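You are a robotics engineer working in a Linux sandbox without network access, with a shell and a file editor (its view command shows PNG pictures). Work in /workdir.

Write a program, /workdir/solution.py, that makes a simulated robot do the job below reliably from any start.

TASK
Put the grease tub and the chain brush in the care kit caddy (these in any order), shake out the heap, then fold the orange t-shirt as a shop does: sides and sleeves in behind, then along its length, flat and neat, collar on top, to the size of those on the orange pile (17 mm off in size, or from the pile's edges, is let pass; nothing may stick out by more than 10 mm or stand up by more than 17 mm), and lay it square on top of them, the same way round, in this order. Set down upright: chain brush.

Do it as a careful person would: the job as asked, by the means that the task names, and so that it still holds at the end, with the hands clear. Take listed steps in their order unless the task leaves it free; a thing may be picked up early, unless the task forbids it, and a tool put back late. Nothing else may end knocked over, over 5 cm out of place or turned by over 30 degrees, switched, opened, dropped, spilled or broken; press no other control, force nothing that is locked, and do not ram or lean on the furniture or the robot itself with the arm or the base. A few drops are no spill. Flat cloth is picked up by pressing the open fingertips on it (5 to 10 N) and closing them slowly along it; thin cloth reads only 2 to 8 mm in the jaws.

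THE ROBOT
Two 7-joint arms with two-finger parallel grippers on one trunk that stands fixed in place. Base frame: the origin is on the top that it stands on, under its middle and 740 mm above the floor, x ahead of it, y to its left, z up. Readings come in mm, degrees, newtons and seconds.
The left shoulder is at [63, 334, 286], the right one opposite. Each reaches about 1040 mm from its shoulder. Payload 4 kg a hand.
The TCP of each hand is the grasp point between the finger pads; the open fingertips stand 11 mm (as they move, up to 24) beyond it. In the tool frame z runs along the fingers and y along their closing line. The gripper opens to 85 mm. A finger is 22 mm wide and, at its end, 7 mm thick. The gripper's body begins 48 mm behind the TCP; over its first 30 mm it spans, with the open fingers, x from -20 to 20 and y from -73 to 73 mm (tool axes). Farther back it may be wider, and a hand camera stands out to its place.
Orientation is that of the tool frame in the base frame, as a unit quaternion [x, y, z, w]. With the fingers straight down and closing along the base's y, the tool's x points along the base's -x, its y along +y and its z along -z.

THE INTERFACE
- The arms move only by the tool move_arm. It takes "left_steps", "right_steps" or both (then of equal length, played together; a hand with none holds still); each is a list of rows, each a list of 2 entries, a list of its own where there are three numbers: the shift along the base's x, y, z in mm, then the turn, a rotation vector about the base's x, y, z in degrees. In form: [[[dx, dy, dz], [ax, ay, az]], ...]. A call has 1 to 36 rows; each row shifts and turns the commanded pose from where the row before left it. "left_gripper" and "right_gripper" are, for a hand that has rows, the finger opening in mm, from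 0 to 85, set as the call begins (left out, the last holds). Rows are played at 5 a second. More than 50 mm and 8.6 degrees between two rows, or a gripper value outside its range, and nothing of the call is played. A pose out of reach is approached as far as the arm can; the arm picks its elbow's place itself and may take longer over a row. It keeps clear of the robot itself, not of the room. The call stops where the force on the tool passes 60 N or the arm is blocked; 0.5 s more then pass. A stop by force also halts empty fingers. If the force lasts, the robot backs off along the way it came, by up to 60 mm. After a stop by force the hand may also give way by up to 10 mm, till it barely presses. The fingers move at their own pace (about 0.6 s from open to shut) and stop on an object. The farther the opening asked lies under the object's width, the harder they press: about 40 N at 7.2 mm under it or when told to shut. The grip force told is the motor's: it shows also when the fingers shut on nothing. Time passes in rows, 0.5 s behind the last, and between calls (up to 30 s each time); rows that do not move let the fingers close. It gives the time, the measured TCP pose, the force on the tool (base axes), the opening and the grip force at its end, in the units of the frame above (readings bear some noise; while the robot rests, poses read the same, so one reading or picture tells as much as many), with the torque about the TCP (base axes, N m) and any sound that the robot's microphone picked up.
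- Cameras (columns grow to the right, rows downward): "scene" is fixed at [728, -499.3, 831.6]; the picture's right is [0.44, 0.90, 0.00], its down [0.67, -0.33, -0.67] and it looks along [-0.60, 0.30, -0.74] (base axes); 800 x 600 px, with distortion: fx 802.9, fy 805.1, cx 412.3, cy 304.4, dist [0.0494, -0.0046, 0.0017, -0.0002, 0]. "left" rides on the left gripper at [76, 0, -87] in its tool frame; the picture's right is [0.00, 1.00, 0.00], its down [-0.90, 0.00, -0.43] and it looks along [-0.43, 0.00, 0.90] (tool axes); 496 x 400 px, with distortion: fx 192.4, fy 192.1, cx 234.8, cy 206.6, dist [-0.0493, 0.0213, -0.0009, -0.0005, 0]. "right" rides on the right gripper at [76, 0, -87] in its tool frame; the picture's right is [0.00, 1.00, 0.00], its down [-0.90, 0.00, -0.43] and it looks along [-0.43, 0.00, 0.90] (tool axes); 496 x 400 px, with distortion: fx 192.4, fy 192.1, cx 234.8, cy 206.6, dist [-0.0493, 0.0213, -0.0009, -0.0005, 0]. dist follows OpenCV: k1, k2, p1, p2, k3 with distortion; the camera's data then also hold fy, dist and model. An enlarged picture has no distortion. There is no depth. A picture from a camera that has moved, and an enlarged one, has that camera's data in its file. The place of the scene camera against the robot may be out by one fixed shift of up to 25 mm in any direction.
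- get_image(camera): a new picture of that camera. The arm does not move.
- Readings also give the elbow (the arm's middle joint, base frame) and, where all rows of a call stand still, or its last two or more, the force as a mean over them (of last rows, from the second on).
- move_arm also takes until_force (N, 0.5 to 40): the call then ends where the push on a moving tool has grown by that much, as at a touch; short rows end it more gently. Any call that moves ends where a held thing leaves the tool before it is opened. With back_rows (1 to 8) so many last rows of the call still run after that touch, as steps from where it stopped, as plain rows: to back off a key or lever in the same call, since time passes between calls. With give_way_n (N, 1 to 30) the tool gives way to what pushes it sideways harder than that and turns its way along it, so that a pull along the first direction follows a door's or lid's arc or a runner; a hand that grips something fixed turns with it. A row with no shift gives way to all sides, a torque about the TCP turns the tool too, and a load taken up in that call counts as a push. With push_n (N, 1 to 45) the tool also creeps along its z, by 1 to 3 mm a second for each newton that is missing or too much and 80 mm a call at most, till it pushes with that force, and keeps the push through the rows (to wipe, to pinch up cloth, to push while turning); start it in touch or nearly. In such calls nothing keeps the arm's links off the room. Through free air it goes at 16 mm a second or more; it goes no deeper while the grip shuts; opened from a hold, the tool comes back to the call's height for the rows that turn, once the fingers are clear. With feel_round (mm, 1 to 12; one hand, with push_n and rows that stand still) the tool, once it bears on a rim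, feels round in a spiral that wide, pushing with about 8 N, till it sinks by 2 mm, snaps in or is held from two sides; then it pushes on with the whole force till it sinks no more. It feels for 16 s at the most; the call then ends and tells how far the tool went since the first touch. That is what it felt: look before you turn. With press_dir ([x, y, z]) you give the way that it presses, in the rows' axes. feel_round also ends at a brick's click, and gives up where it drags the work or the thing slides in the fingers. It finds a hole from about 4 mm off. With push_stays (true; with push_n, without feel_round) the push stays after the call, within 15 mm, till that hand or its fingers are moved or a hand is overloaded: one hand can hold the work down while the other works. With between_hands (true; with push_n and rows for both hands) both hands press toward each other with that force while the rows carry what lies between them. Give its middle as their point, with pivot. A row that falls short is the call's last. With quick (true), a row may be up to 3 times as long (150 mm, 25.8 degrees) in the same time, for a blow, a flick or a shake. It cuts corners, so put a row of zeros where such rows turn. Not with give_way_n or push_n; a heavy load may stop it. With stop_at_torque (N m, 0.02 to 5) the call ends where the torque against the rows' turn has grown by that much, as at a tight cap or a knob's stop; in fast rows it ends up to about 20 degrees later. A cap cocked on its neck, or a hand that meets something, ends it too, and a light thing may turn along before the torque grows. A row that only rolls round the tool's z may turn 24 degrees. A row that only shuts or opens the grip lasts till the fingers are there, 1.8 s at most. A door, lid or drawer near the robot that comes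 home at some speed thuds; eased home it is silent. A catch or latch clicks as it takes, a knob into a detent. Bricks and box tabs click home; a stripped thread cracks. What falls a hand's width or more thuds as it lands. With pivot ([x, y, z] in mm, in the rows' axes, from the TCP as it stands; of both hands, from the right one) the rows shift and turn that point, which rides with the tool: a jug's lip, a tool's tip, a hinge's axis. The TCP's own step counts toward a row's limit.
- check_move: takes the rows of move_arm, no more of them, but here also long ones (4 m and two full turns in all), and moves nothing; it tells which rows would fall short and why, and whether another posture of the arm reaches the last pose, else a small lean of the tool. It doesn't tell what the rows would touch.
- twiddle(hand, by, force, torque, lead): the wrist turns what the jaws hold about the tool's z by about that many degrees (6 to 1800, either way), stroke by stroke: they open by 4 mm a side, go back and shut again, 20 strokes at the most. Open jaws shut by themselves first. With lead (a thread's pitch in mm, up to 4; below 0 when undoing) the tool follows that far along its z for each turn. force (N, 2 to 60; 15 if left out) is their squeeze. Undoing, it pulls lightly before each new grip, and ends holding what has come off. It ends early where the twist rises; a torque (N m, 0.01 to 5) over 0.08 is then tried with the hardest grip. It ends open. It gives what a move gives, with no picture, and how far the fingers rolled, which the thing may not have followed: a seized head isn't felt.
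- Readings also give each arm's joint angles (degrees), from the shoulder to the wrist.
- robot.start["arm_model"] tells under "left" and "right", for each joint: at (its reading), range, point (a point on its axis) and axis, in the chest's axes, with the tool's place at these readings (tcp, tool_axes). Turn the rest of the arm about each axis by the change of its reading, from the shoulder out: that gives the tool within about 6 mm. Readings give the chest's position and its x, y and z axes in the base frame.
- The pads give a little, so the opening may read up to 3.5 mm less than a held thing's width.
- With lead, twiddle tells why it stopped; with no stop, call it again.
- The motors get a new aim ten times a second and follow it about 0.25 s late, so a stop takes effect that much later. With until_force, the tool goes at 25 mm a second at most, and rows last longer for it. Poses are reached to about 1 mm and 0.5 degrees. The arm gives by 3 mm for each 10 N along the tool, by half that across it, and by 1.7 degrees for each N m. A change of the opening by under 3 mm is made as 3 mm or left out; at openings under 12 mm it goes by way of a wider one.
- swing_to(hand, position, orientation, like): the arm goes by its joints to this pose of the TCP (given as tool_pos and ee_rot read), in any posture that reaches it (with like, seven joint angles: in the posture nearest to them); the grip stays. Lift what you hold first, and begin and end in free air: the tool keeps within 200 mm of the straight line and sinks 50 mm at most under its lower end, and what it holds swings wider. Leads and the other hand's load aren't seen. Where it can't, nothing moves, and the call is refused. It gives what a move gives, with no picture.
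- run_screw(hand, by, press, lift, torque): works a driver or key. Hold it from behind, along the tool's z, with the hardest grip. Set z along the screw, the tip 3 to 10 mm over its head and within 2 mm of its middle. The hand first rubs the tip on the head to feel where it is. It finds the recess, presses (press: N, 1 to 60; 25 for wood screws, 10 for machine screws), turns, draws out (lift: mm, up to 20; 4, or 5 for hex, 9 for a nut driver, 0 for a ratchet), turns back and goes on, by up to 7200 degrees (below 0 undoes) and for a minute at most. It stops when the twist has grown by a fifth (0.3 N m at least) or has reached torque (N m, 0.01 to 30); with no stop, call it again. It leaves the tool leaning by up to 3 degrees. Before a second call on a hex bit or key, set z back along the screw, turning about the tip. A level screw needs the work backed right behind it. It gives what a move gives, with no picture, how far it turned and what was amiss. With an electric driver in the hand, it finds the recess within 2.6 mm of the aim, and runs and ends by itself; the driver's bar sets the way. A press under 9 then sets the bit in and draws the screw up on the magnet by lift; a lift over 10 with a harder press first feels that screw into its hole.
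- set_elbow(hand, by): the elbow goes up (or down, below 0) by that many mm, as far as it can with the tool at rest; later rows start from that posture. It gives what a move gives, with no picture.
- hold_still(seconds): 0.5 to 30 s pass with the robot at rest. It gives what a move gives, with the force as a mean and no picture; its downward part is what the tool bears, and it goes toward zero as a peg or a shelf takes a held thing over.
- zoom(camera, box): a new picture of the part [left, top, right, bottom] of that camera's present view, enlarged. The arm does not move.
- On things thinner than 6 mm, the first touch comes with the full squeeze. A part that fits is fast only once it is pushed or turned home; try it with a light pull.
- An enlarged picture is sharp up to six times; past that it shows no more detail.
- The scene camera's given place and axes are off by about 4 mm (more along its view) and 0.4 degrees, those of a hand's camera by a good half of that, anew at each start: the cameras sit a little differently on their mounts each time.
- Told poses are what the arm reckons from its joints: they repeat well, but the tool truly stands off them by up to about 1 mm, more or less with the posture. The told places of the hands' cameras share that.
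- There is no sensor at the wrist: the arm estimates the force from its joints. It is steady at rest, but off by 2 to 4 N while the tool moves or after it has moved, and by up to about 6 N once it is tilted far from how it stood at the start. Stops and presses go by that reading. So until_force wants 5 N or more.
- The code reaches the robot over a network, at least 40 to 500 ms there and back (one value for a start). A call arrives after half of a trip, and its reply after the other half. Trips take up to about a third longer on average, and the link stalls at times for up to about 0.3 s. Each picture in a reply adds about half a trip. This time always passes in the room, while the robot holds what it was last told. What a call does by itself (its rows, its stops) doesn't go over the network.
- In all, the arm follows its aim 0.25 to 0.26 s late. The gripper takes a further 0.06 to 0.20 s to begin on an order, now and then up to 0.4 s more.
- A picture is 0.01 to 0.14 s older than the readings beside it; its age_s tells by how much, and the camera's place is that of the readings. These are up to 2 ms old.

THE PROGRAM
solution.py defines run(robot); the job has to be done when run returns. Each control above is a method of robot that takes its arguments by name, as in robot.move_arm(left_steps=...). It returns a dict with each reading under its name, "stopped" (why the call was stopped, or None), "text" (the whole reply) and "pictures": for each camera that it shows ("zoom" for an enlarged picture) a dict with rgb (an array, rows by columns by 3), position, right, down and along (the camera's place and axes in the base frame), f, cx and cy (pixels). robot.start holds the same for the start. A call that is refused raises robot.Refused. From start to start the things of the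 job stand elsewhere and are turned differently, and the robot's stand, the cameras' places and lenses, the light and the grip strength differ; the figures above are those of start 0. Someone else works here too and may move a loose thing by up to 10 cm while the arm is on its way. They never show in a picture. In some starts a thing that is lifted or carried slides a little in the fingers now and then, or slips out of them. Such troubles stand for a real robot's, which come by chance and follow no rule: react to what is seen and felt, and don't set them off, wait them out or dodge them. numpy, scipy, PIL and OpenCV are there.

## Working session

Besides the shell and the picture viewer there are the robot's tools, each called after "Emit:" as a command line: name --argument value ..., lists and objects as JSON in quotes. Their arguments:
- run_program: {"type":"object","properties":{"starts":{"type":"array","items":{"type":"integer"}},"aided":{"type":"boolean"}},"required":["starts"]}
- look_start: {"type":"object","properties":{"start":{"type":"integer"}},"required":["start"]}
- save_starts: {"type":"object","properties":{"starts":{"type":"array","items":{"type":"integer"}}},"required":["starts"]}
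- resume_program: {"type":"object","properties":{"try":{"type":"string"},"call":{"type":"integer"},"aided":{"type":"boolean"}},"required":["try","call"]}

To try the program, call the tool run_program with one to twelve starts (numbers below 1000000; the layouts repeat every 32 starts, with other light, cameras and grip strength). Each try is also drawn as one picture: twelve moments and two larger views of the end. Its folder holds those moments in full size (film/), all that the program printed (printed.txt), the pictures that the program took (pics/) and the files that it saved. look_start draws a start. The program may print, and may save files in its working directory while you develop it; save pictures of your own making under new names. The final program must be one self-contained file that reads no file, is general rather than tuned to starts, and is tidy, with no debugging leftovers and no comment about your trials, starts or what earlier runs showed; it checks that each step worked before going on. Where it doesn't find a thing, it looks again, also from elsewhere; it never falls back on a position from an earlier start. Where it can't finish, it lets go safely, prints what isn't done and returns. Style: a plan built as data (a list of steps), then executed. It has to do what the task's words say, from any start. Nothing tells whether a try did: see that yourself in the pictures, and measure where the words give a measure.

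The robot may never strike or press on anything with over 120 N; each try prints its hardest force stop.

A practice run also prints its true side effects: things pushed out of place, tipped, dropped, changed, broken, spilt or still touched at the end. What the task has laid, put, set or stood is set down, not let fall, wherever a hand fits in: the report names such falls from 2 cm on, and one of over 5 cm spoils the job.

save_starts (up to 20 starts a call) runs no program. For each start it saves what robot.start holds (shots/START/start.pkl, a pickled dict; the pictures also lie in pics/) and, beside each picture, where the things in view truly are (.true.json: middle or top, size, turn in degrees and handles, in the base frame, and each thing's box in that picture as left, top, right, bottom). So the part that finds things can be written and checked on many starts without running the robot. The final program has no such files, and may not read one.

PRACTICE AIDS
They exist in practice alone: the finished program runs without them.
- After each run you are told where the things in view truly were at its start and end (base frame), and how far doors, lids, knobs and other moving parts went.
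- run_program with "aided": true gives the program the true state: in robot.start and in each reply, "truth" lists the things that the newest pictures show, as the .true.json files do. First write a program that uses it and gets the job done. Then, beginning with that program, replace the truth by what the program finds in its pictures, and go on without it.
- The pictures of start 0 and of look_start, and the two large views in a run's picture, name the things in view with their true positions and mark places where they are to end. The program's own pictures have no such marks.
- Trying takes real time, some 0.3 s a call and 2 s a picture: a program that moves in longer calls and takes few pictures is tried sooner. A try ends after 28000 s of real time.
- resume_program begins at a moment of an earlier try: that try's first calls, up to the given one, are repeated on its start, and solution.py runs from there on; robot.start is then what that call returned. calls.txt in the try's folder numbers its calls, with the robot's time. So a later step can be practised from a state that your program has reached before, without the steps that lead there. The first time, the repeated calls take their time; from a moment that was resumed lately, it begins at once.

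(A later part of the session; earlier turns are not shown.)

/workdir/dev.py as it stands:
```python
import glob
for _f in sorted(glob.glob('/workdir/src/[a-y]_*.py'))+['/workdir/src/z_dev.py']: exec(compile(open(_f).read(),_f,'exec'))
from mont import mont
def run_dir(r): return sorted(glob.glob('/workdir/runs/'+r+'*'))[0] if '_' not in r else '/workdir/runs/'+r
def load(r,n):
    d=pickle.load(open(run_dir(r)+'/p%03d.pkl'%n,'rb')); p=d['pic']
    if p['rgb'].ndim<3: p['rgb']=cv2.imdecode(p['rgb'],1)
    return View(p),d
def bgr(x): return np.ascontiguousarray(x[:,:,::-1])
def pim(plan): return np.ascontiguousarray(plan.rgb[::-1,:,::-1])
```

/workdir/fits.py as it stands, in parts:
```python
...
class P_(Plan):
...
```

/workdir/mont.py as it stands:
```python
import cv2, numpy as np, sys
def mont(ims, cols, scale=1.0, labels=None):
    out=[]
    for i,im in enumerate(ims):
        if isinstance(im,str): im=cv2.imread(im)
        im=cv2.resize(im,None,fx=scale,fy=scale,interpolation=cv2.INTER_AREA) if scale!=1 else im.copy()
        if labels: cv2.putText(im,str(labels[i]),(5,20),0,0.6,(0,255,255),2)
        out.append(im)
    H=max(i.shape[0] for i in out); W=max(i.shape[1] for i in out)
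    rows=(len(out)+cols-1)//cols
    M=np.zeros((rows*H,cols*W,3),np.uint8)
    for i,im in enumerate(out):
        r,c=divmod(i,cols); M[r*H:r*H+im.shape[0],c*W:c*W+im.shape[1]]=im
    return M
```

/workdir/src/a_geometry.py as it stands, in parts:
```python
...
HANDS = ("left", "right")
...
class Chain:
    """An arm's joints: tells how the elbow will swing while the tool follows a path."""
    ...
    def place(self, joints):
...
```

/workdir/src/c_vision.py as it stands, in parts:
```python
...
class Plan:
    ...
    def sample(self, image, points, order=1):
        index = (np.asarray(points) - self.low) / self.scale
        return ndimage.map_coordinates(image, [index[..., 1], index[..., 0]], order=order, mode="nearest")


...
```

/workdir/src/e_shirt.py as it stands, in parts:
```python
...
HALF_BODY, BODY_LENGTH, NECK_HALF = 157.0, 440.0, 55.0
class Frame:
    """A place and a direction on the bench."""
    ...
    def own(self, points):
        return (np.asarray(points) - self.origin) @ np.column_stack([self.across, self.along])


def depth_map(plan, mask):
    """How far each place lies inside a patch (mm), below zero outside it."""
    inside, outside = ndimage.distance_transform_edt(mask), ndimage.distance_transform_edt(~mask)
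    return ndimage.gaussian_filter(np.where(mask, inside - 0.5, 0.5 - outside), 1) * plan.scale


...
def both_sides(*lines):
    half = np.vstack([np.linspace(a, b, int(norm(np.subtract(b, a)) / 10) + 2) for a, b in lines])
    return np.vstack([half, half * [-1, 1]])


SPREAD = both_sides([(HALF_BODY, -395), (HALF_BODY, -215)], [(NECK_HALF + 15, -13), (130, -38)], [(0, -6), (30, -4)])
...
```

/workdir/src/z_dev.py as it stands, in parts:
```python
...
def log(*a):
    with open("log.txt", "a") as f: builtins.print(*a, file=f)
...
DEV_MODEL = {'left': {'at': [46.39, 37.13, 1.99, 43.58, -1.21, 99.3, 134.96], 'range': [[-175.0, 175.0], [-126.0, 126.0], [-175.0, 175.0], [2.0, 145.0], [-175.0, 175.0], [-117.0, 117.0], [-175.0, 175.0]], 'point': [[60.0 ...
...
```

```bash
cd /workdir && ls runs/053 runs/054 | head -40; for r in 053 054; do for d in runs/$r/*/; do echo "$d $(grep -h -E '^(cuffs|grips -?1 |taut)' $d/log.txt $d/*/log.txt 2>/dev/null | tr '\n' ' ' | cut -c1-260)"; done; done; cat st.py fits.py lays.py
```

```text
runs/053/*/ 
runs/054/*/ 
"st.py RUN scale which [starts] : the shirt before the named steps (in its own frame), and reliefs on the pile"
from dev import *
import sys,re
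run_,sc,which=sys.argv[1],float(sys.argv[2]),sys.argv[3]
dirs=[d for d in sorted(glob.glob('runs/%s_start*'%run_),key=lambda d:int(d.split('start')[1])) if len(sys.argv)<5 or d.split('start')[1] in sys.argv[4:]]
def flat(v,F,x0,x1,y0,y1,z):
    X,Y=np.meshgrid(np.arange(x1,x0,-sc),np.arange(y1,y0,-sc)); P=F.place(X,Y)
    if np.ndim(z): z=cv2.resize(z,X.shape[::-1])
    px=v.project(np.dstack([P,z+0*X])).astype(np.float32); im=cv2.GaussianBlur(v.rgb,(0,0),0.4*sc); im=bgr(cv2.remap(im,px[...,0],px[...,1],cv2.INTER_LINEAR))
    m=orange(im[:,:,::-1]); g=200/max(np.median(im[...,2][m]) if m.any() else 200,60)
    return np.clip(im*g,0,255).astype(np.uint8),(lambda x,y:(int((x1-x)/sc),int((y1-y)/sc)))
def truth(r,n,f):
    for m in range(n,0,-1):
        ts=[t for t in load(r,m)[1]['truth'] or [] if f(t)]
        if ts: return max(ts,key=lambda t:t['centre'][2])
rows=[]
for d in dirs:
    r=d[5:]; L=open(d+'/log.txt').read(); S=[eval(l.replace('np.float64','')) for l in open(d+'/states.txt')]
    pics={m[0]:int(m[1]) for m in re.findall(r'== (.*) call \d+ pic (\d+)',L)}; st={s['name']:s for s in S}
    ims=[]
    for key,name,box,z,k in (('g','stretch the sleeves',(-270,270,-470,30),6,0),('a','fold the first side in',(-270,270,-470,30),6,0),('b','fold the second side in',(-130,270,-470,30),8,0),('c','fold the shirt along its length',(-130,130,-470,30),10,0),('d','lift the folded shirt',(-130,130,-270,30),16,2)):
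        if key in which and name in pics and pics[name]+k:
            im,px=flat(load(r,pics[name]+k)[0],Frame(*st[name]['shirt']),*box,z)
            cv2.rectangle(im,px(92,-2),px(-92,-224),(255,255,0),1); ims.append(im)
    P=[int(x) for x in re.findall(r'^PILE (\d+)',L,re.M)]
    for n in ([P[0]] if P and 'e' in which else [])+([P[-1]] if len(P)>('e' in which) and 'f' in which else []):
        t=truth(r,n,lambda t:t['name'].startswith('folded')); F=Frame((BENCH.T@t['centre'])[:2],135+t['yaw']); vs=[load(r,n+k)[0] for k in (0,2,4)]
        X,Y=np.meshgrid(np.arange(130,-130,-1.),np.arange(150,-150,-1.)); H=relief(vs,F.place(X,Y),np.arange(58,124,1.5)); Hs=ndimage.gaussian_filter(H,3)
        im,px=flat(vs[0],F,-130,130,-150,150,np.maximum(Hs,70)); m=ndimage.binary_fill_holes(closed(orange(im[:,:,::-1]),4)); inner=~grown(~m,8/sc); h=cv2.resize(H-62,m.shape[::-1])
        c=cv2.applyColorMap(np.clip(h*255/50,0,255).astype(np.uint8),cv2.COLORMAP_TURBO); c[~m]//=4
        s=truth(r,n+4,lambda t:t['name']=='orange t-shirt'); C=F.own(np.array([BENCH.T@c_ for c_ in s['corners']+[s['neck']]])[:,:2])
        print(r,n,'top',s['top_z']-62,'h50,95,99',np.percentile(h[inner],[50,95,99]).round(0),'corners+neck',C.round().astype(int).tolist())
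        for i in (im,c): cv2.rectangle(i,px(94.5,114.5),px(-94.5,-114.5),(255,255,255),1); ims.append(i)
    if ims:
        h=max(i.shape[0] for i in ims); row=np.hstack([np.pad(i,((0,h-i.shape[0]),(0,2),(0,0))) for i in ims]); cv2.putText(row,r.split('start')[1],(3,16),0,0.6,(0,255,255),2); rows.append(row)
w=max(r.shape[1] for r in rows); h=max(r.shape[0] for r in rows); rows=[np.pad(r,((0,h+2-r.shape[0]),(0,w-r.shape[1]),(0,0))) for r in rows]
n=max(1,min(len(rows),1900//w)); rows+=[rows[0]*0]*(-len(rows)%n)
cv2.imwrite('v/a.png',np.vstack([np.hstack(rows[i:i+n]) for i in range(0,len(rows),n)]))
from dev import *
import re,sys,os
if not os.path.exists('lays.pkl') or sys.argv[1:]:
  D=[]
  for f in sorted(sum([glob.glob('runs/%s_*/log.txt'%r) for r in sys.argv[1:]],[])):
    L=open(f,errors='ignore').read()
    if '\nframe [' not in L or '054_start6' in f: continue
    P=L[L.index('== lay the shirt face'):L.index('\nframe [')+60]
    h={m[0]:eval(m[1]) for m in re.findall(r'#\d+ ([lr]) .*?t[\d.]+ (\[.*?\]) e',P) if eval(m[1])[2]<14}
    n,C=re.findall(r'pic (\d+) left zoom (\[\[.*?\]\])',P)[0]; C=np.array(eval(C))
    plan=load(f[5:-8],int(n))[0].plan(np.add(CLOTH_AREA[0],[-60,0]),CLOTH_AREA[1],6)
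    D.append((f[5:-8],(np.array(h['l'][:2])+h['r'][:2])/2,C,plan.rgb,cloth_mask(plan)))
  pickle.dump(D,open('lays.pkl','wb'))
D=pickle.load(open('lays.pkl','rb'))
class P_(Plan):
    def __init__(s): s.low=np.add(CLOTH_AREA[0],[-60,0]); s.scale=1.
def fit(depth,outline,G,w):
    pl=P_()
    def res(p):
        F=Frame(p[:2],p[2]); return np.r_[pl.sample(depth,F.place(*outline.T))]
    p=[*G.origin,G.angle]
    for sc in w:
        p=least_squares(res,p,loss='cauchy',f_scale=sc,x_scale=[1,1,.3],diff_step=1e-3).x
    return Frame(p[:2],p[2])
O={'old':SPREAD,
 'low':both_sides([(HALF_BODY,-400),(HALF_BODY,-290)],[(NECK_HALF+15,-13),(130,-38)],[(0,-6),(30,-4)]),
 'low2':both_sides([(HALF_BODY,-400),(HALF_BODY,-300)],[(NECK_HALF+10,-11),(110,-29)],[(NECK_HALF+12,-12),(105,-27)],[(0,-6),(30,-4)]),
 'low3':both_sides([(HALF_BODY,-400),(HALF_BODY,-260)],[(NECK_HALF+10,-11),(110,-29)],[(0,-6),(30,-4)])}
for k in list(O)+['prior']:
    E=[]
    for r,mid,C,rgb,mask in D:
        G=Frame(Frame(mid,-17).place(13,417),-15.5)
        F=G if k=='prior' else fit(depth_map(P_(),mask),O[k],G,(15,4) if k=='old' else (6,3))
        c=F.own(C[:,:2]); E.append([c[4,0],c[4,1],(c[0,0]+c[1,0])/2])
    E=np.array(E); print(k,'neck x',E[:,0].round().astype(int).tolist(),'sd',E.std(0).round(1),'mean',E.mean(0).round(1))
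from dev import *
import re,sys
for f in sorted(sum([glob.glob('runs/%s_*/log.txt'%r) for r in sys.argv[1:]],[])):
    L=open(f,errors='ignore').read()
    if '\nframe [' not in L: continue
    P=L[L.index('== lay the shirt face'):L.index('\nframe [')+60]
    h={m[0]:eval(m[1]) for m in re.findall(r'#\d+ ([lr]) .*?t[\d.]+ (\[.*?\]) e',P) if eval(m[1])[2]<14}
    C=np.array(eval(re.findall(r'pic \d+ left zoom (\[\[.*?\]\])',P)[0])); F=Frame((np.array(h['l'][:2])+h['r'][:2])/2,-17)
    print(f[5:-8].replace('_start','-').ljust(7),str(np.c_[F.own(C[:,:2]),C[:,2]].round().astype(int).tolist()).replace(' ',''),re.findall(r'frame \[.*?\] (\S+)',P)[0])ls: cannot access 'runs/053': No such file or directory
ls: cannot access 'runs/054': No such file or directory
```

```bash
cd /workdir && for d in runs/053_* runs/054_*; do echo "${d:5} $(grep -h -E '^(cuffs|grips -?1 |taut)' $d/log.txt | tr -d ' ' | sed 's/\.0//g' | tr '\n' ' ' | cut -c1-230)"; done; python3 st.py 054 1.8 gabcd 12 15 19 21 23 7
```

```text
053_start0 grips-1[[155,-403],[210,-126]] grips1[[135,-411],[188,-142]] 
053_start1 grips-1[[157,-413],[223,-129]] grips1[[138,-407],[213,-109]] 
053_start13 grips-1[[151,-416],[204,-132]] grips1[[148,-420],[214,-153]] 
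053_start14 grips-1[[155,-393],[168,-136]] grips1[[144,-410],[214,-110]] 
053_start16 grips-1[[150,-401],[195,-80]] grips1[[139,-401],[211,-93]] 
053_start18 grips-1[[151,-412],[197,-85]] grips1[[139,-405],[213,-118]] 
053_start2 grips-1[[153,-416],[195,-79]] grips1[[138,-416],[221,-118]] 
053_start20 grips-1[[154,-407],[181,-98]] grips1[[122,-406],[210,-117]] 
053_start3 grips-1[[156,-416],[242,-118]] grips1[[154,-412],[189,-160]] 
053_start4 grips-1[[145,-416],[182,-84]] grips1[[133,-408],[209,-112]] 
053_start8 grips-1[[152,-415],[180,-108]] grips1[[138,-417],[208,-117]] 
053_start9 grips-1[[147,-420],[221,-157]] grips1[[139,-400],[172,-83]] 
054_start1 cuffs[[218,-132],[204,-90]]slack[24.24.] 
054_start10 cuffs[[203,-134],[182,-124]]slack[20.66.] tautFalse[[223,-134],[-240,-124]] grips-1[[150,-377],[223,-99]] 
054_start11 cuffs[[207,-137],[182,-99]]slack[33.34.] tautFalse[[239,-137],[-216,-99]] grips-1[[149,-384],[201,-66]] grips1[[139,-381],[238,-106]] 
054_start12 cuffs[[214,-110],[176,-83]]slack[34.36.] tautFalse[[240,-110],[-212,-83]] grips-1[[155,-399],[190,-69]] grips1[[132,-397],[229,-105]] 
054_start15 cuffs[[181,-90],[235,-158]]slack[52.49.] tautFalse[[233,-90],[-240,-158]] grips-1[[152,-390],[240,-109]] grips1[[149,-379],[227,-102]] 
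054_start19 cuffs[[218,-138],[192,-78]]slack[31.20.] tautFalse[[240,-138],[-212,-78]] grips-1[[152,-378],[203,-58]] grips1[[139,-374],[216,-109]] 
054_start21 cuffs[[216,-123],[189,-90]]slack[22.32.] tautFalse[[238,-123],[-221,-90]] grips-1[[153,-399],[210,-73]] grips1[[134,-387],[221,-101]] 
054_start22 cuffs[[183,-150],[221,-112]]slack[46.43.] tautFalse[[229,-150],[-240,-112]] 
054_start23 cuffs[[224,-125],[218,-124]]slack[25.43.] tautFalse[[240,-125],[-240,-124]] grips-1[[152,-390],[236,-118]] grips1[[137,-398],[220,-111]] 
054_start5 
054_start6 cuffs[[185,-75],[198,-178]]slack[44.58.] tautFalse[[229,-75],[-240,-178]] grips-1[[143,-394],[239,-160]] 
054_start7 cuffs[[211,-122],[174,-151]]slack[26.71.] tautFalse[[237,-122],[-240,-151]] 
```

View /workdir/v/a.png

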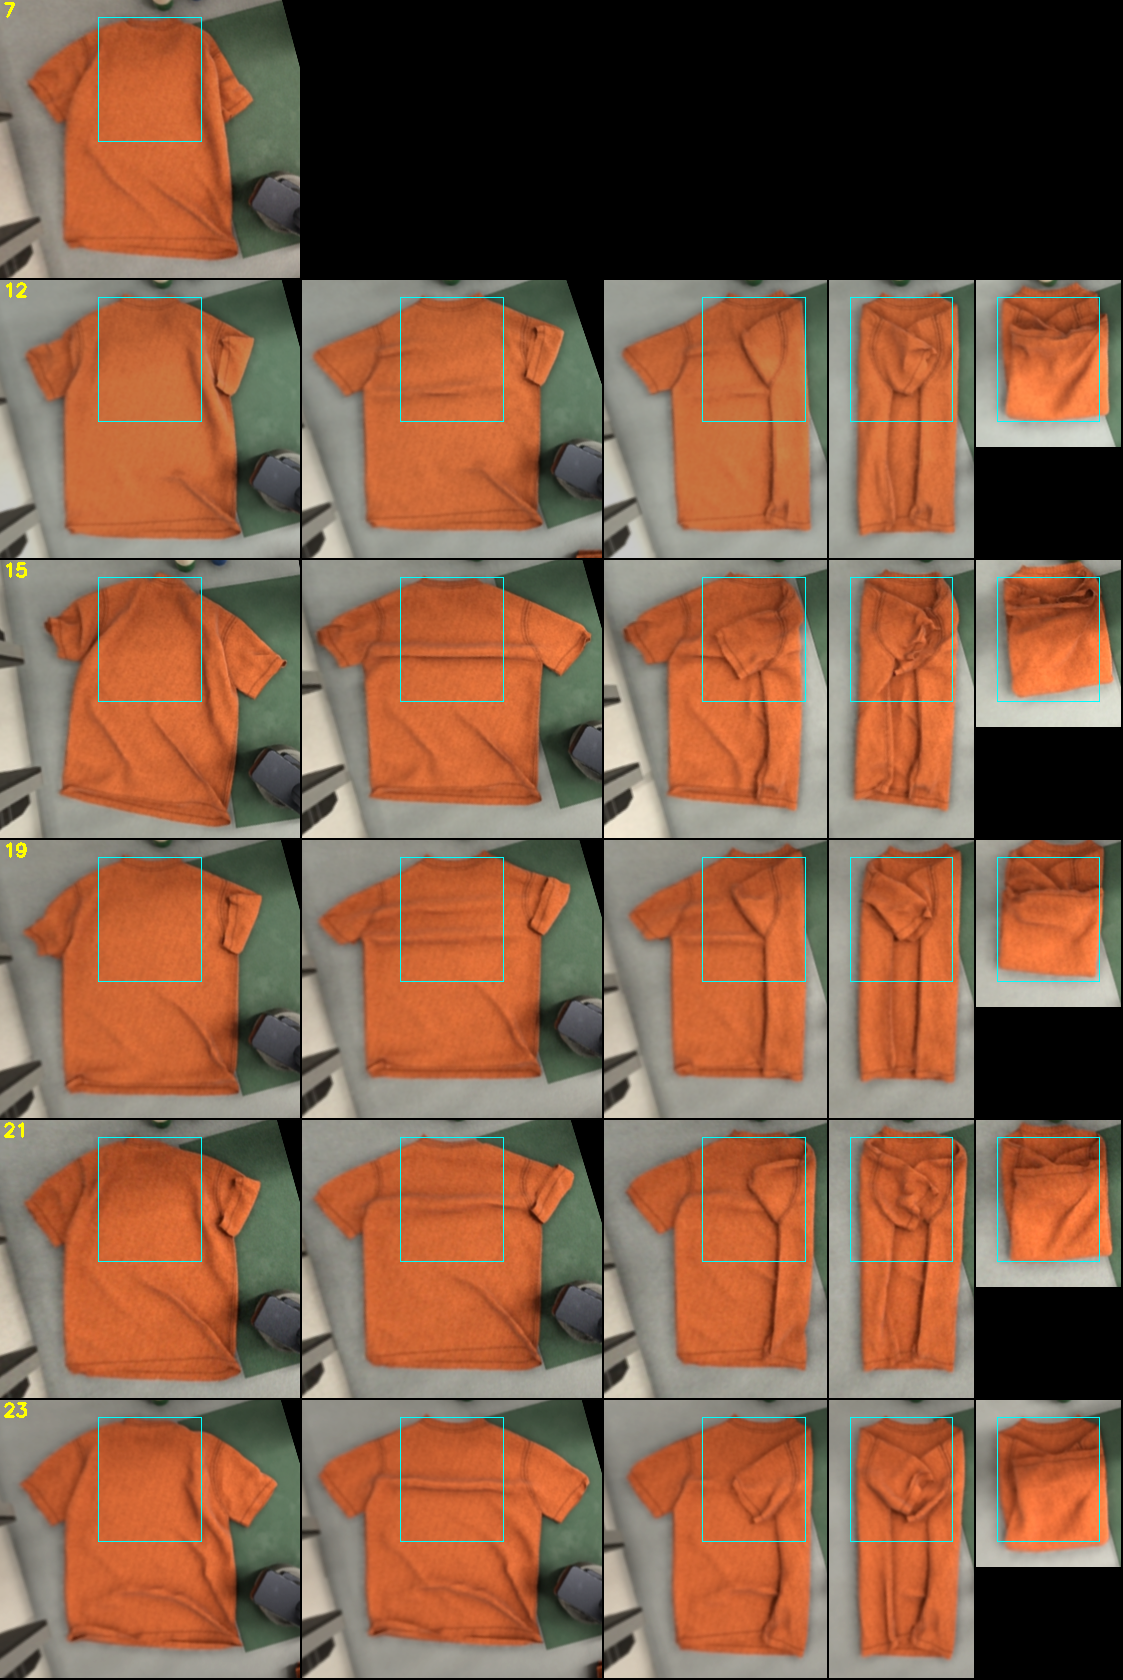

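```bash
cd /workdir && cat dev.py | head -40; python3 - <<'E'
import glob,re
for f in sorted(glob.glob('runs/*/log.txt')):
    step=''
    for l in open(f,errors='ignore'):
        if l.startswith('=='): step=l[3:30].strip()
        if 'left the tool' in l and l.startswith('   >') or l.startswith('TROUBLE'): print(f[5:-8],step,'|',l.strip()[:90])
E
```

```text
import glob
for _f in sorted(glob.glob('/workdir/src/[a-y]_*.py'))+['/workdir/src/z_dev.py']: exec(compile(open(_f).read(),_f,'exec'))
from mont import mont
def run_dir(r): return sorted(glob.glob('/workdir/runs/'+r+'*'))[0] if '_' not in r else '/workdir/runs/'+r
def load(r,n):
    d=pickle.load(open(run_dir(r)+'/p%03d.pkl'%n,'rb')); p=d['pic']
    if p['rgb'].ndim<3: p['rgb']=cv2.imdecode(p['rgb'],1)
    return View(p),d
def bgr(x): return np.ascontiguousarray(x[:,:,::-1])
def pim(plan): return np.ascontiguousarray(plan.rgb[::-1,:,::-1])
017_start4  | > stopped in row 7 (left hand): the held thing left the tool; the commanded pose is now th
022_start7  | > stopped in row 4 (left hand): the held thing left the tool; the commanded pose is now th
023_start4  | > stopped in row 4 (left hand): the held thing left the tool; the commanded pose is now th
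029_start0  | TROUBLE the grease tub is not in the caddy
029_start0  | TROUBLE the grease tub is not in the caddy
029_start0  | TROUBLE the grease tub is not in the caddy
029_start1  | TROUBLE the chain brush is not in the jaws
029_start2  | TROUBLE the grease tub is not in the jaws
029_start31  | TROUBLE the chain brush is not in the jaws
029_start6  | TROUBLE the grease tub is not in the jaws
030_start0 put the chain brush in the | TROUBLE the chain brush is no longer where it was seen
030_start0 put the chain brush in the | TROUBLE the chain brush is no longer where it was seen
030_start0 put the chain brush in the | TROUBLE the chain brush is no longer where it was seen
030_start0 shake the shirt by its slee | TROUBLE stopped in row 11 (left hand): the arm was blocked (upper arm on something outside
030_start1 shake the shirt by its slee | TROUBLE stopped in row 13 (left hand): the arm was blocked (upper arm on something outside
030_start11 shake the shirt by its slee | TROUBLE stopped in row 5 (left hand): the arm was blocked (upper arm on something outside)
030_start13 put the grease tub in the c | TROUBLE the fingers met something on their way to the grease tub
030_start13 shake the shirt by its slee | TROUBLE stopped in row 11 (left hand): the arm was blocked (upper arm on something outside
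030_start16 put the chain brush in the | TROUBLE the chain brush is no longer where it was seen
030_start16 put the chain brush in the | TROUBLE the chain brush is no longer where it was seen
030_start16 put the chain brush in the | TROUBLE the chain brush is no longer where it was seen
030_start16 shake the shirt by its slee | TROUBLE stopped in row 5 (left hand): the arm was blocked (upper arm on something outside)
030_start3 put the chain brush in the | TROUBLE the chain brush is no longer where it was seen
030_start3 put the chain brush in the | TROUBLE the chain brush is no longer where it was seen
030_start3 put the chain brush in the | TROUBLE the chain brush is no longer where it was seen
030_start3 shake the shirt by its slee | TROUBLE stopped in row 12 (left hand): the arm was blocked (upper arm on something outside
030_start6 open the heap call 30 pic 8 | > stopped in row 4 (right hand): the held thing left the tool; the commanded pose is now t
030_start6 open the heap call 30 pic 8 | TROUBLE stopped in row 4 (right hand): the held thing left the tool; the commanded pose is
030_start8 shake the shirt by its slee | TROUBLE stopped in row 12 (left hand): the arm was blocked (upper arm on something outside
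036_start0  | TROUBLE stopped in row 4 (left hand): the arm was blocked (arm near the other arm); the co
036_start20  | TROUBLE stopped in row 4 (left hand): the arm was blocked (arm near the other arm); the co
053_start0 put the chain brush in the | > stopped in row 7 (right hand): the held thing left the tool; the commanded pose is now t
053_start0 put the chain brush in the | TROUBLE stopped in row 7 (right hand): the held thing left the tool; the commanded pose is
053_start0 lay the shirt on the pile c | TROUBLE a pose was out of reach
053_start1 lay the shirt on the pile c | TROUBLE a pose was out of reach
053_start13 fold the shirt along its le | TROUBLE the cloth has slipped from the fingers
053_start14 put the grease tub in the c | TROUBLE the fingers met something on their way to the grease tub
053_start16 lay the shirt on the pile c | TROUBLE a pose was out of reach
053_start18 lay the shirt on the pile c | TROUBLE a pose was out of reach
053_start2 lay the shirt on the pile c | TROUBLE a pose was out of reach
053_start20 lay the shirt on the pile c | TROUBLE a pose was out of reach
053_start3 lay the shirt on the pile c | TROUBLE a pose was out of reach
054_start1 stretch the sleeves call 73 | TROUBLE stopped in row 1 (right hand): the held thing left the tool; the commanded pose is
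054_start10 fold the first side in call | TROUBLE stopped in row 5 (left hand): the arm was blocked (upper arm on something outside)
054_start11 fold the second side in cal | TROUBLE stopped in row 4 (left hand): the arm was blocked (upper arm on something outside)
054_start5 open the heap call 31 pic 8 | > stopped in row 18 (right hand): the held thing left the tool; the commanded pose is now 
054_start5 open the heap call 31 pic 8 | TROUBLE stopped in row 18 (right hand): the held thing left the tool; the commanded pose i
054_start6 fold the first side in call | TROUBLE a pose was out of reach
```

```bash
cd /workdir && cat > elb.py <<'E'
from dev import *
import re,sys
ch={h:Chain(h,DEV_MODEL[h]) for h in HANDS}
R={}
for f in sorted(sum([glob.glob('runs/%s_*/log.txt'%r) for r in sys.argv[1:]],[])):
    step=''
    for l in open(f,errors='ignore'):
        if l.startswith('=='): step=l[3:].split(' call')[0]
        m=re.match(r'#(\d+) l .*?t[\d.]+ (\[.*?\]) .*sw(-?\d+) q ((?:-?\d+ ?){7})',l)
        if m:
            j=np.array(m[4].split(),float); e=ch['left'].place(j)[2][3]
            R.setdefault(step,[]).append((int(e[1]),f[5:-8].replace('_start','-'),int(m[1]),m[2].replace(' ',''),int(m[3])))
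for s,v in R.items():
    v.sort(reverse=True)
    if v[0][0]>345: print(s,*v[:4],sep='\n   ')
E
python3 elb.py 053 054; grep -A12 '== fold the second' runs/054_start11/log.txt | cut -c1-200; grep -h TIGHT runs/054_*/log.txt | grep -o "'[a-z ]*': (-[0-9]*" | sort | uniq -c | sort -k1nr | head -20
```

```text
shake the shirt by its sleeves
   (376, '053-0', 65, '[12,259,341,14,0,0]', 18)
   (366, '053-20', 52, '[-30,291,407,0,0,0]', 21)
   (364, '054-22', 52, '[-30,291,406,0,0,0]', 21)
   (364, '054-10', 52, '[-29,291,406,0,1,0]', 20)
shake the shirt by its hem
   (351, '053-13', 67, '[52,361,1,1,0,0]', 0)
   (349, '053-13', 68, '[52,361,2,1,0,-1]', 0)
   (347, '053-20', 63, '[38,300,479,0,4,0]', 18)
   (345, '053-20', 64, '[37,300,480,0,4,0]', 18)
fold the first side in
   (387, '054-10', 83, '[25,76,66,-20,-9,-36]', 21)
   (365, '054-11', 91, '[-22,241,11,-18,-17,-5]', 17)
   (355, '054-21', 89, '[-24,238,12,-17,-17,-5]', 16)
   (350, '054-11', 89, '[-29,221,8,-18,-17,-5]', 17)
fold the second side in
   (378, '054-21', 95, '[28,372,2,-17,-4,0]', 3)
   (375, '054-21', 94, '[28,372,2,-17,-4,0]', 3)
   (374, '054-11', 96, '[28,382,26,-18,-4,1]', 5)
   (346, '054-12', 99, '[30,377,2,-19,-3,2]', -1)
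fold the shirt along its length
   (372, '053-13', 96, '[-42,318,4,72,-17,-5]', 6)
   (372, '053-13', 95, '[-40,318,3,72,-17,-5]', 6)
   (368, '054-21', 104, '[-24,299,6,73,-16,-9]', 5)
   (368, '054-21', 103, '[-20,298,3,73,-15,-9]', 5)
find the pile
   (368, '053-2', 98, '[-232,65,309,-120,0,0]', 0)
   (354, '053-4', 106, '[-232,45,386,-120,0,0]', 0)
   (354, '053-3', 109, '[-231,44,385,-120,0,0]', 0)
   (354, '053-20', 104, '[-232,44,386,-120,0,0]', 0)
lay the shirt on the pile
   (377, '054-19', 142, '[-152,80,279,-156,4,0]', -8)
   (369, '053-8', 130, '[-121,90,257,-152,0,0]', 4)
   (363, '053-4', 133, '[-154,78,261,-156,0,0]', -8)
   (362, '053-0', 140, '[-152,79,262,-156,0,0]', -8)
pat the shirt flat
   (357, '054-12', 185, '[-292,63,298,-120,0,0]', -11)
   (351, '054-12', 162, '[-292,63,299,-120,0,0]', -9)
   (350, '054-19', 189, '[-309,72,299,-120,0,0]', -7)
   (350, '054-19', 165, '[-309,74,299,-120,0,0]', -7)
== fold the second side in call 94 pic 21
grips 1 [[139.0, -381.0], [238.0, -106.0]]
#95 l 12 r  4 t222.7 [28, 380, 131, -18, 2, 3] e1.4 F [0, -1, 1] gap 24.4  sw2 q 0 4 -23 136 6 36 35 
#95 r 12 r  4 t222.7 [320, 387, 130, -19, 4, 7] e0.9 F [0, 0, 1] gap 23.7  sw-15 q 30 40 -22 80 22 55 -121 
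   > the left upper arm leant on something, up to 21 N
   > stopped in row 4 (left hand): the arm was blocked (upper arm on something outside); the commanded pose is now the measured one
#96 l  5 r  4 t225.1 [28, 382, 26, -18, -4, 1] e26.3 F [0, -1, 1] gap 32.5  sw5 q 14 26 -10 139 22 18 17 TIGHT {'wall': (2, 5)}
#96 r  5 r  4 t225.1 [318, 387, 27, -19, -4, 7] e26.3 F [-1, 0, 1] gap 31.7  sw-20 q 23 50 -25 84 21 42 -118 TIGHT {'wall': (9, 2)}
TROUBLE stopped in row 4 (left hand): the arm was blocked (upper arm on something outside); the commanded pose is now the measured one
      2 'other arm': (-3
      2 'other arm': (-6
      1 'joints': (-4
      1 'post': (-10
      1 'post': (-8
      1 'wall': (-10
      1 'wall': (-11
      1 'wall': (-2
      1 'wall': (-34
      1 'wall': (-6
```

```bash
cd /workdir && python3 - <<'E'
s=open('fits.py').read()
s=s[:s.index("O={'old'")]+'''
def fit2(depth,outline,G,scales,w):
    pl=P_()
    p0=np.array([*G.origin,G.angle])
    def res(p):
        F=Frame(p[:2],p[2]); r=pl.sample(depth,F.place(*outline.T))
        return np.r_[np.sign(r)*sc*np.sqrt(np.log1p((r/sc)**2)), w*(p-p0)*[1,1,6]]
    p=p0
    for sc in scales: p=least_squares(res,p,x_scale=[1,1,.3],diff_step=1e-3).x
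    return Frame(p[:2],p[2])
HEM=both_sides([(HALF_BODY,-395),(HALF_BODY,-215)],[(NECK_HALF+15,-13),(130,-38)],[(NECK_HALF+15,-13),(130,-38)],[(0,-6),(30,-4)])
for k,o,scales,w in (('old',SPREAD,(15,4),0),('6,3',SPREAD,(6,3),0),('w.5',SPREAD,(15,4),.5),('w1',SPREAD,(15,4),1),('w.5 6',SPREAD,(6,3),.5),('hem',HEM,(15,4),.5),('hem0',HEM,(8,4),0)):
    E=[]
    for r,mid,C,rgb,mask in D:
        G=Frame(Frame(mid,-17).place(13,417),-15.5)
        F=fit2(depth_map(P_(),mask),o,G,scales,w)
        c=F.own(C[:,:2]); E.append([c[4,0],c[4,1],(c[0,0]+c[1,0])/2])
    E=np.array(E); print(k,'neck x',str(E[:,0].round().astype(int).tolist()).replace(' ',''),'sd',E.std(0).round(1),'mean',E.mean(0).round(1))
'''
open('fits2.py','w').write(s)
E
python3 fits2.py
```

```text
old neck x [8,1,11,-8,-3,-2,-1,6,-6,-2,-4,-15,-1,1,-1,0,-43,0,5,2,-2,-11] sd [10.4  3.5  7. ] mean [-2.8 -5.1 -4. ]
6,3 neck x [8,0,15,-6,-9,-2,-1,7,-6,-4,-1,3,-1,2,-1,2,-43,0,5,2,-2,-10] sd [10.5  3.4  7.1] mean [-2.  -5.4 -4.1]
w.5 neck x [5,5,5,-30,-3,-2,-1,4,-6,0,-10,4,-4,-4,-3,2,-6,1,5,9,-1,-8] sd [7.9 3.3 6.2] mean [-1.8 -5.1 -4.6]
w1 neck x [5,9,0,-32,-3,-2,-1,2,-7,2,-15,6,-7,-11,-4,2,-4,2,5,13,0,-5] sd [9.  3.2 6.4] mean [-2.1 -5.3 -4.3]
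w.5 6 neck x [4,7,5,-31,-3,-2,-1,5,-7,0,-10,6,-5,-5,-3,2,-6,1,5,10,-1,-7] sd [8.3 3.4 6.4] mean [-1.6 -5.2 -4.7]
hem neck x [5,3,6,-29,-3,-3,-2,2,-6,0,-10,2,-5,-6,-2,2,-12,1,5,8,-5,-10] sd [7.9 3.9 6.2] mean [-2.6 -4.7 -4.6]
hem0 neck x [7,-1,15,-11,-8,-3,-2,-2,-6,-1,-5,-34,-1,-1,0,2,-47,1,5,3,-6,-18] sd [13.   4.   6.8] mean [-5.2 -4.7 -3.6]
```

```bash
cd /workdir && sed -i "s/^for k,o,scales,w in .*/for k,o,scales,w in [(w,SPREAD,(15,4),w) for w in (.1,.2,.3,.4)]+[(w,SPREAD,(20,8),w) for w in (.2,.4,.6)]:/" fits2.py && python3 fits2.py
```

```text
0.1 neck x [8,1,11,-9,-3,-2,-1,6,-6,-2,-4,2,-1,1,-1,0,-40,0,5,3,-2,-11] sd [9.6 3.3 6.8] mean [-2.  -5.2 -4.2]
0.2 neck x [8,3,8,-11,-3,-2,-1,6,-6,-2,-5,3,-1,0,-2,1,-37,0,5,3,-2,-10] sd [9.1 3.4 6.8] mean [-2.  -5.1 -4.2]
0.3 neck x [8,4,7,-29,-3,-2,-1,5,-6,-1,-6,3,-3,-1,-2,2,-20,1,5,6,-2,-9] sd [8.5 3.5 6.3] mean [-2.  -5.1 -4.5]
0.4 neck x [7,4,6,-30,-3,-2,-1,5,-6,-1,-7,4,-4,-2,-2,2,-15,1,5,7,-1,-9] sd [8.2 3.4 6.2] mean [-2.  -5.1 -4.5]
0.2 neck x [9,1,7,-19,-4,-2,-1,4,-5,-1,-8,-12,-1,-1,-2,-1,-21,1,6,5,-5,-12] sd [7.5 3.5 6.2] mean [-2.8 -4.6 -4.4]
0.4 neck x [8,2,6,-28,-4,-2,-1,2,-5,0,-10,-2,-3,-3,-3,0,-17,1,6,7,-3,-11] sd [8.  3.4 6.1] mean [-2.8 -4.7 -4.4]
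0.6 neck x [7,5,4,-29,-3,-2,-1,2,-6,0,-11,0,-5,-6,-3,1,-11,1,6,9,-2,-10] sd [8.  3.4 6.2] mean [-2.5 -4.8 -4.5]
```

```bash
cd /workdir && cat >> fits2.py <<'E'
def fit3(depth,outline,G,a,b,w):
    pl=P_(); p0=np.array([*G.origin,G.angle])
    def res(p):
        F=Frame(p[:2],p[2]); r=pl.sample(depth,F.place(*outline.T)); sc=np.where(r>0,a,b)
        return np.r_[np.sign(r)*sc*np.sqrt(np.log1p((r/sc)**2)), w*(p-p0)*[1,1,6]]
    f=min([least_squares(res,p0+[*(k*G.across),k/8],x_scale=[1,1,.3],diff_step=1e-3) for k in (-25,0,25)],key=lambda f:f.cost)
    return Frame(f.x[:2],f.x[2])
ims=[]
for a,b,w in ((20,4,0),(20,4,.15),(20,8,.15),(10,3,.15),(20,4,.3)):
    E=[]
    for i,(r,mid,C,rgb,mask) in enumerate(D):
        G=Frame(Frame(mid,-17).place(13,417),-15.5)
        F=fit3(depth_map(P_(),mask),SPREAD,G,a,b,w)
        c=F.own(C[:,:2]); E.append([c[4,0],c[4,1],(c[0,0]+c[1,0])/2])
        if (a,b,w)==(20,4,.15) and i in (2,3,11,16):
            im=bgr(rgb)
            for p in F.place(*SPREAD.T): cv2.circle(im,tuple((p-P_().low).astype(int).tolist()),2,(255,255,0),-1)
            for p in C[:,:2]: cv2.circle(im,tuple((p-P_().low).astype(int).tolist()),5,(0,255,0),-1)
            ims.append(cv2.resize(im[::-1],None,fx=.6,fy=.6,interpolation=cv2.INTER_AREA))
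    E=np.array(E); print(a,b,w,'neck x',str(E[:,0].round().astype(int).tolist()).replace(' ',''),'sd',E.std(0).round(1),'mean',E.mean(0).round(1))
cv2.imwrite('v/a.png',np.hstack(ims))
E
sed -i "s/^for k,o,scales,w in .*/for k,o,scales,w in []:/" fits2.py; python3 fits2.py
```

```text
20 4 0 neck x [8,0,7,-6,-3,-2,-1,6,-5,-2,-3,6,-1,1,-1,1,-45,0,6,5,2,-10] sd [10.6  3.3  7.1] mean [-1.6 -5.7 -4.3]
20 4 0.15 neck x [8,1,6,-7,-3,-2,-1,6,-5,0,-4,6,-1,1,-1,1,-40,0,6,5,2,-10] sd [9.5 3.3 6.9] mean [-1.4 -5.7 -4.4]
20 8 0.15 neck x [9,0,6,-16,-4,-2,-1,4,-5,-1,-6,-2,-1,0,-2,-1,-41,0,7,5,-5,-12] sd [10.   3.3  6.7] mean [-3.  -5.  -4.3]
10 3 0.15 neck x [8,0,7,-6,-7,-3,-1,7,-5,-3,-2,7,-1,1,-1,2,16,0,6,6,2,-10] sd [5.8 3.4 6.1] mean [ 1.  -5.9 -5.1]
20 4 0.3 neck x [8,3,6,-10,-3,-2,-1,5,-5,1,-5,6,-2,0,-2,1,10,0,6,6,1,-9] sd [5.2 3.3 5.9] mean [ 0.7 -5.7 -5. ]
```

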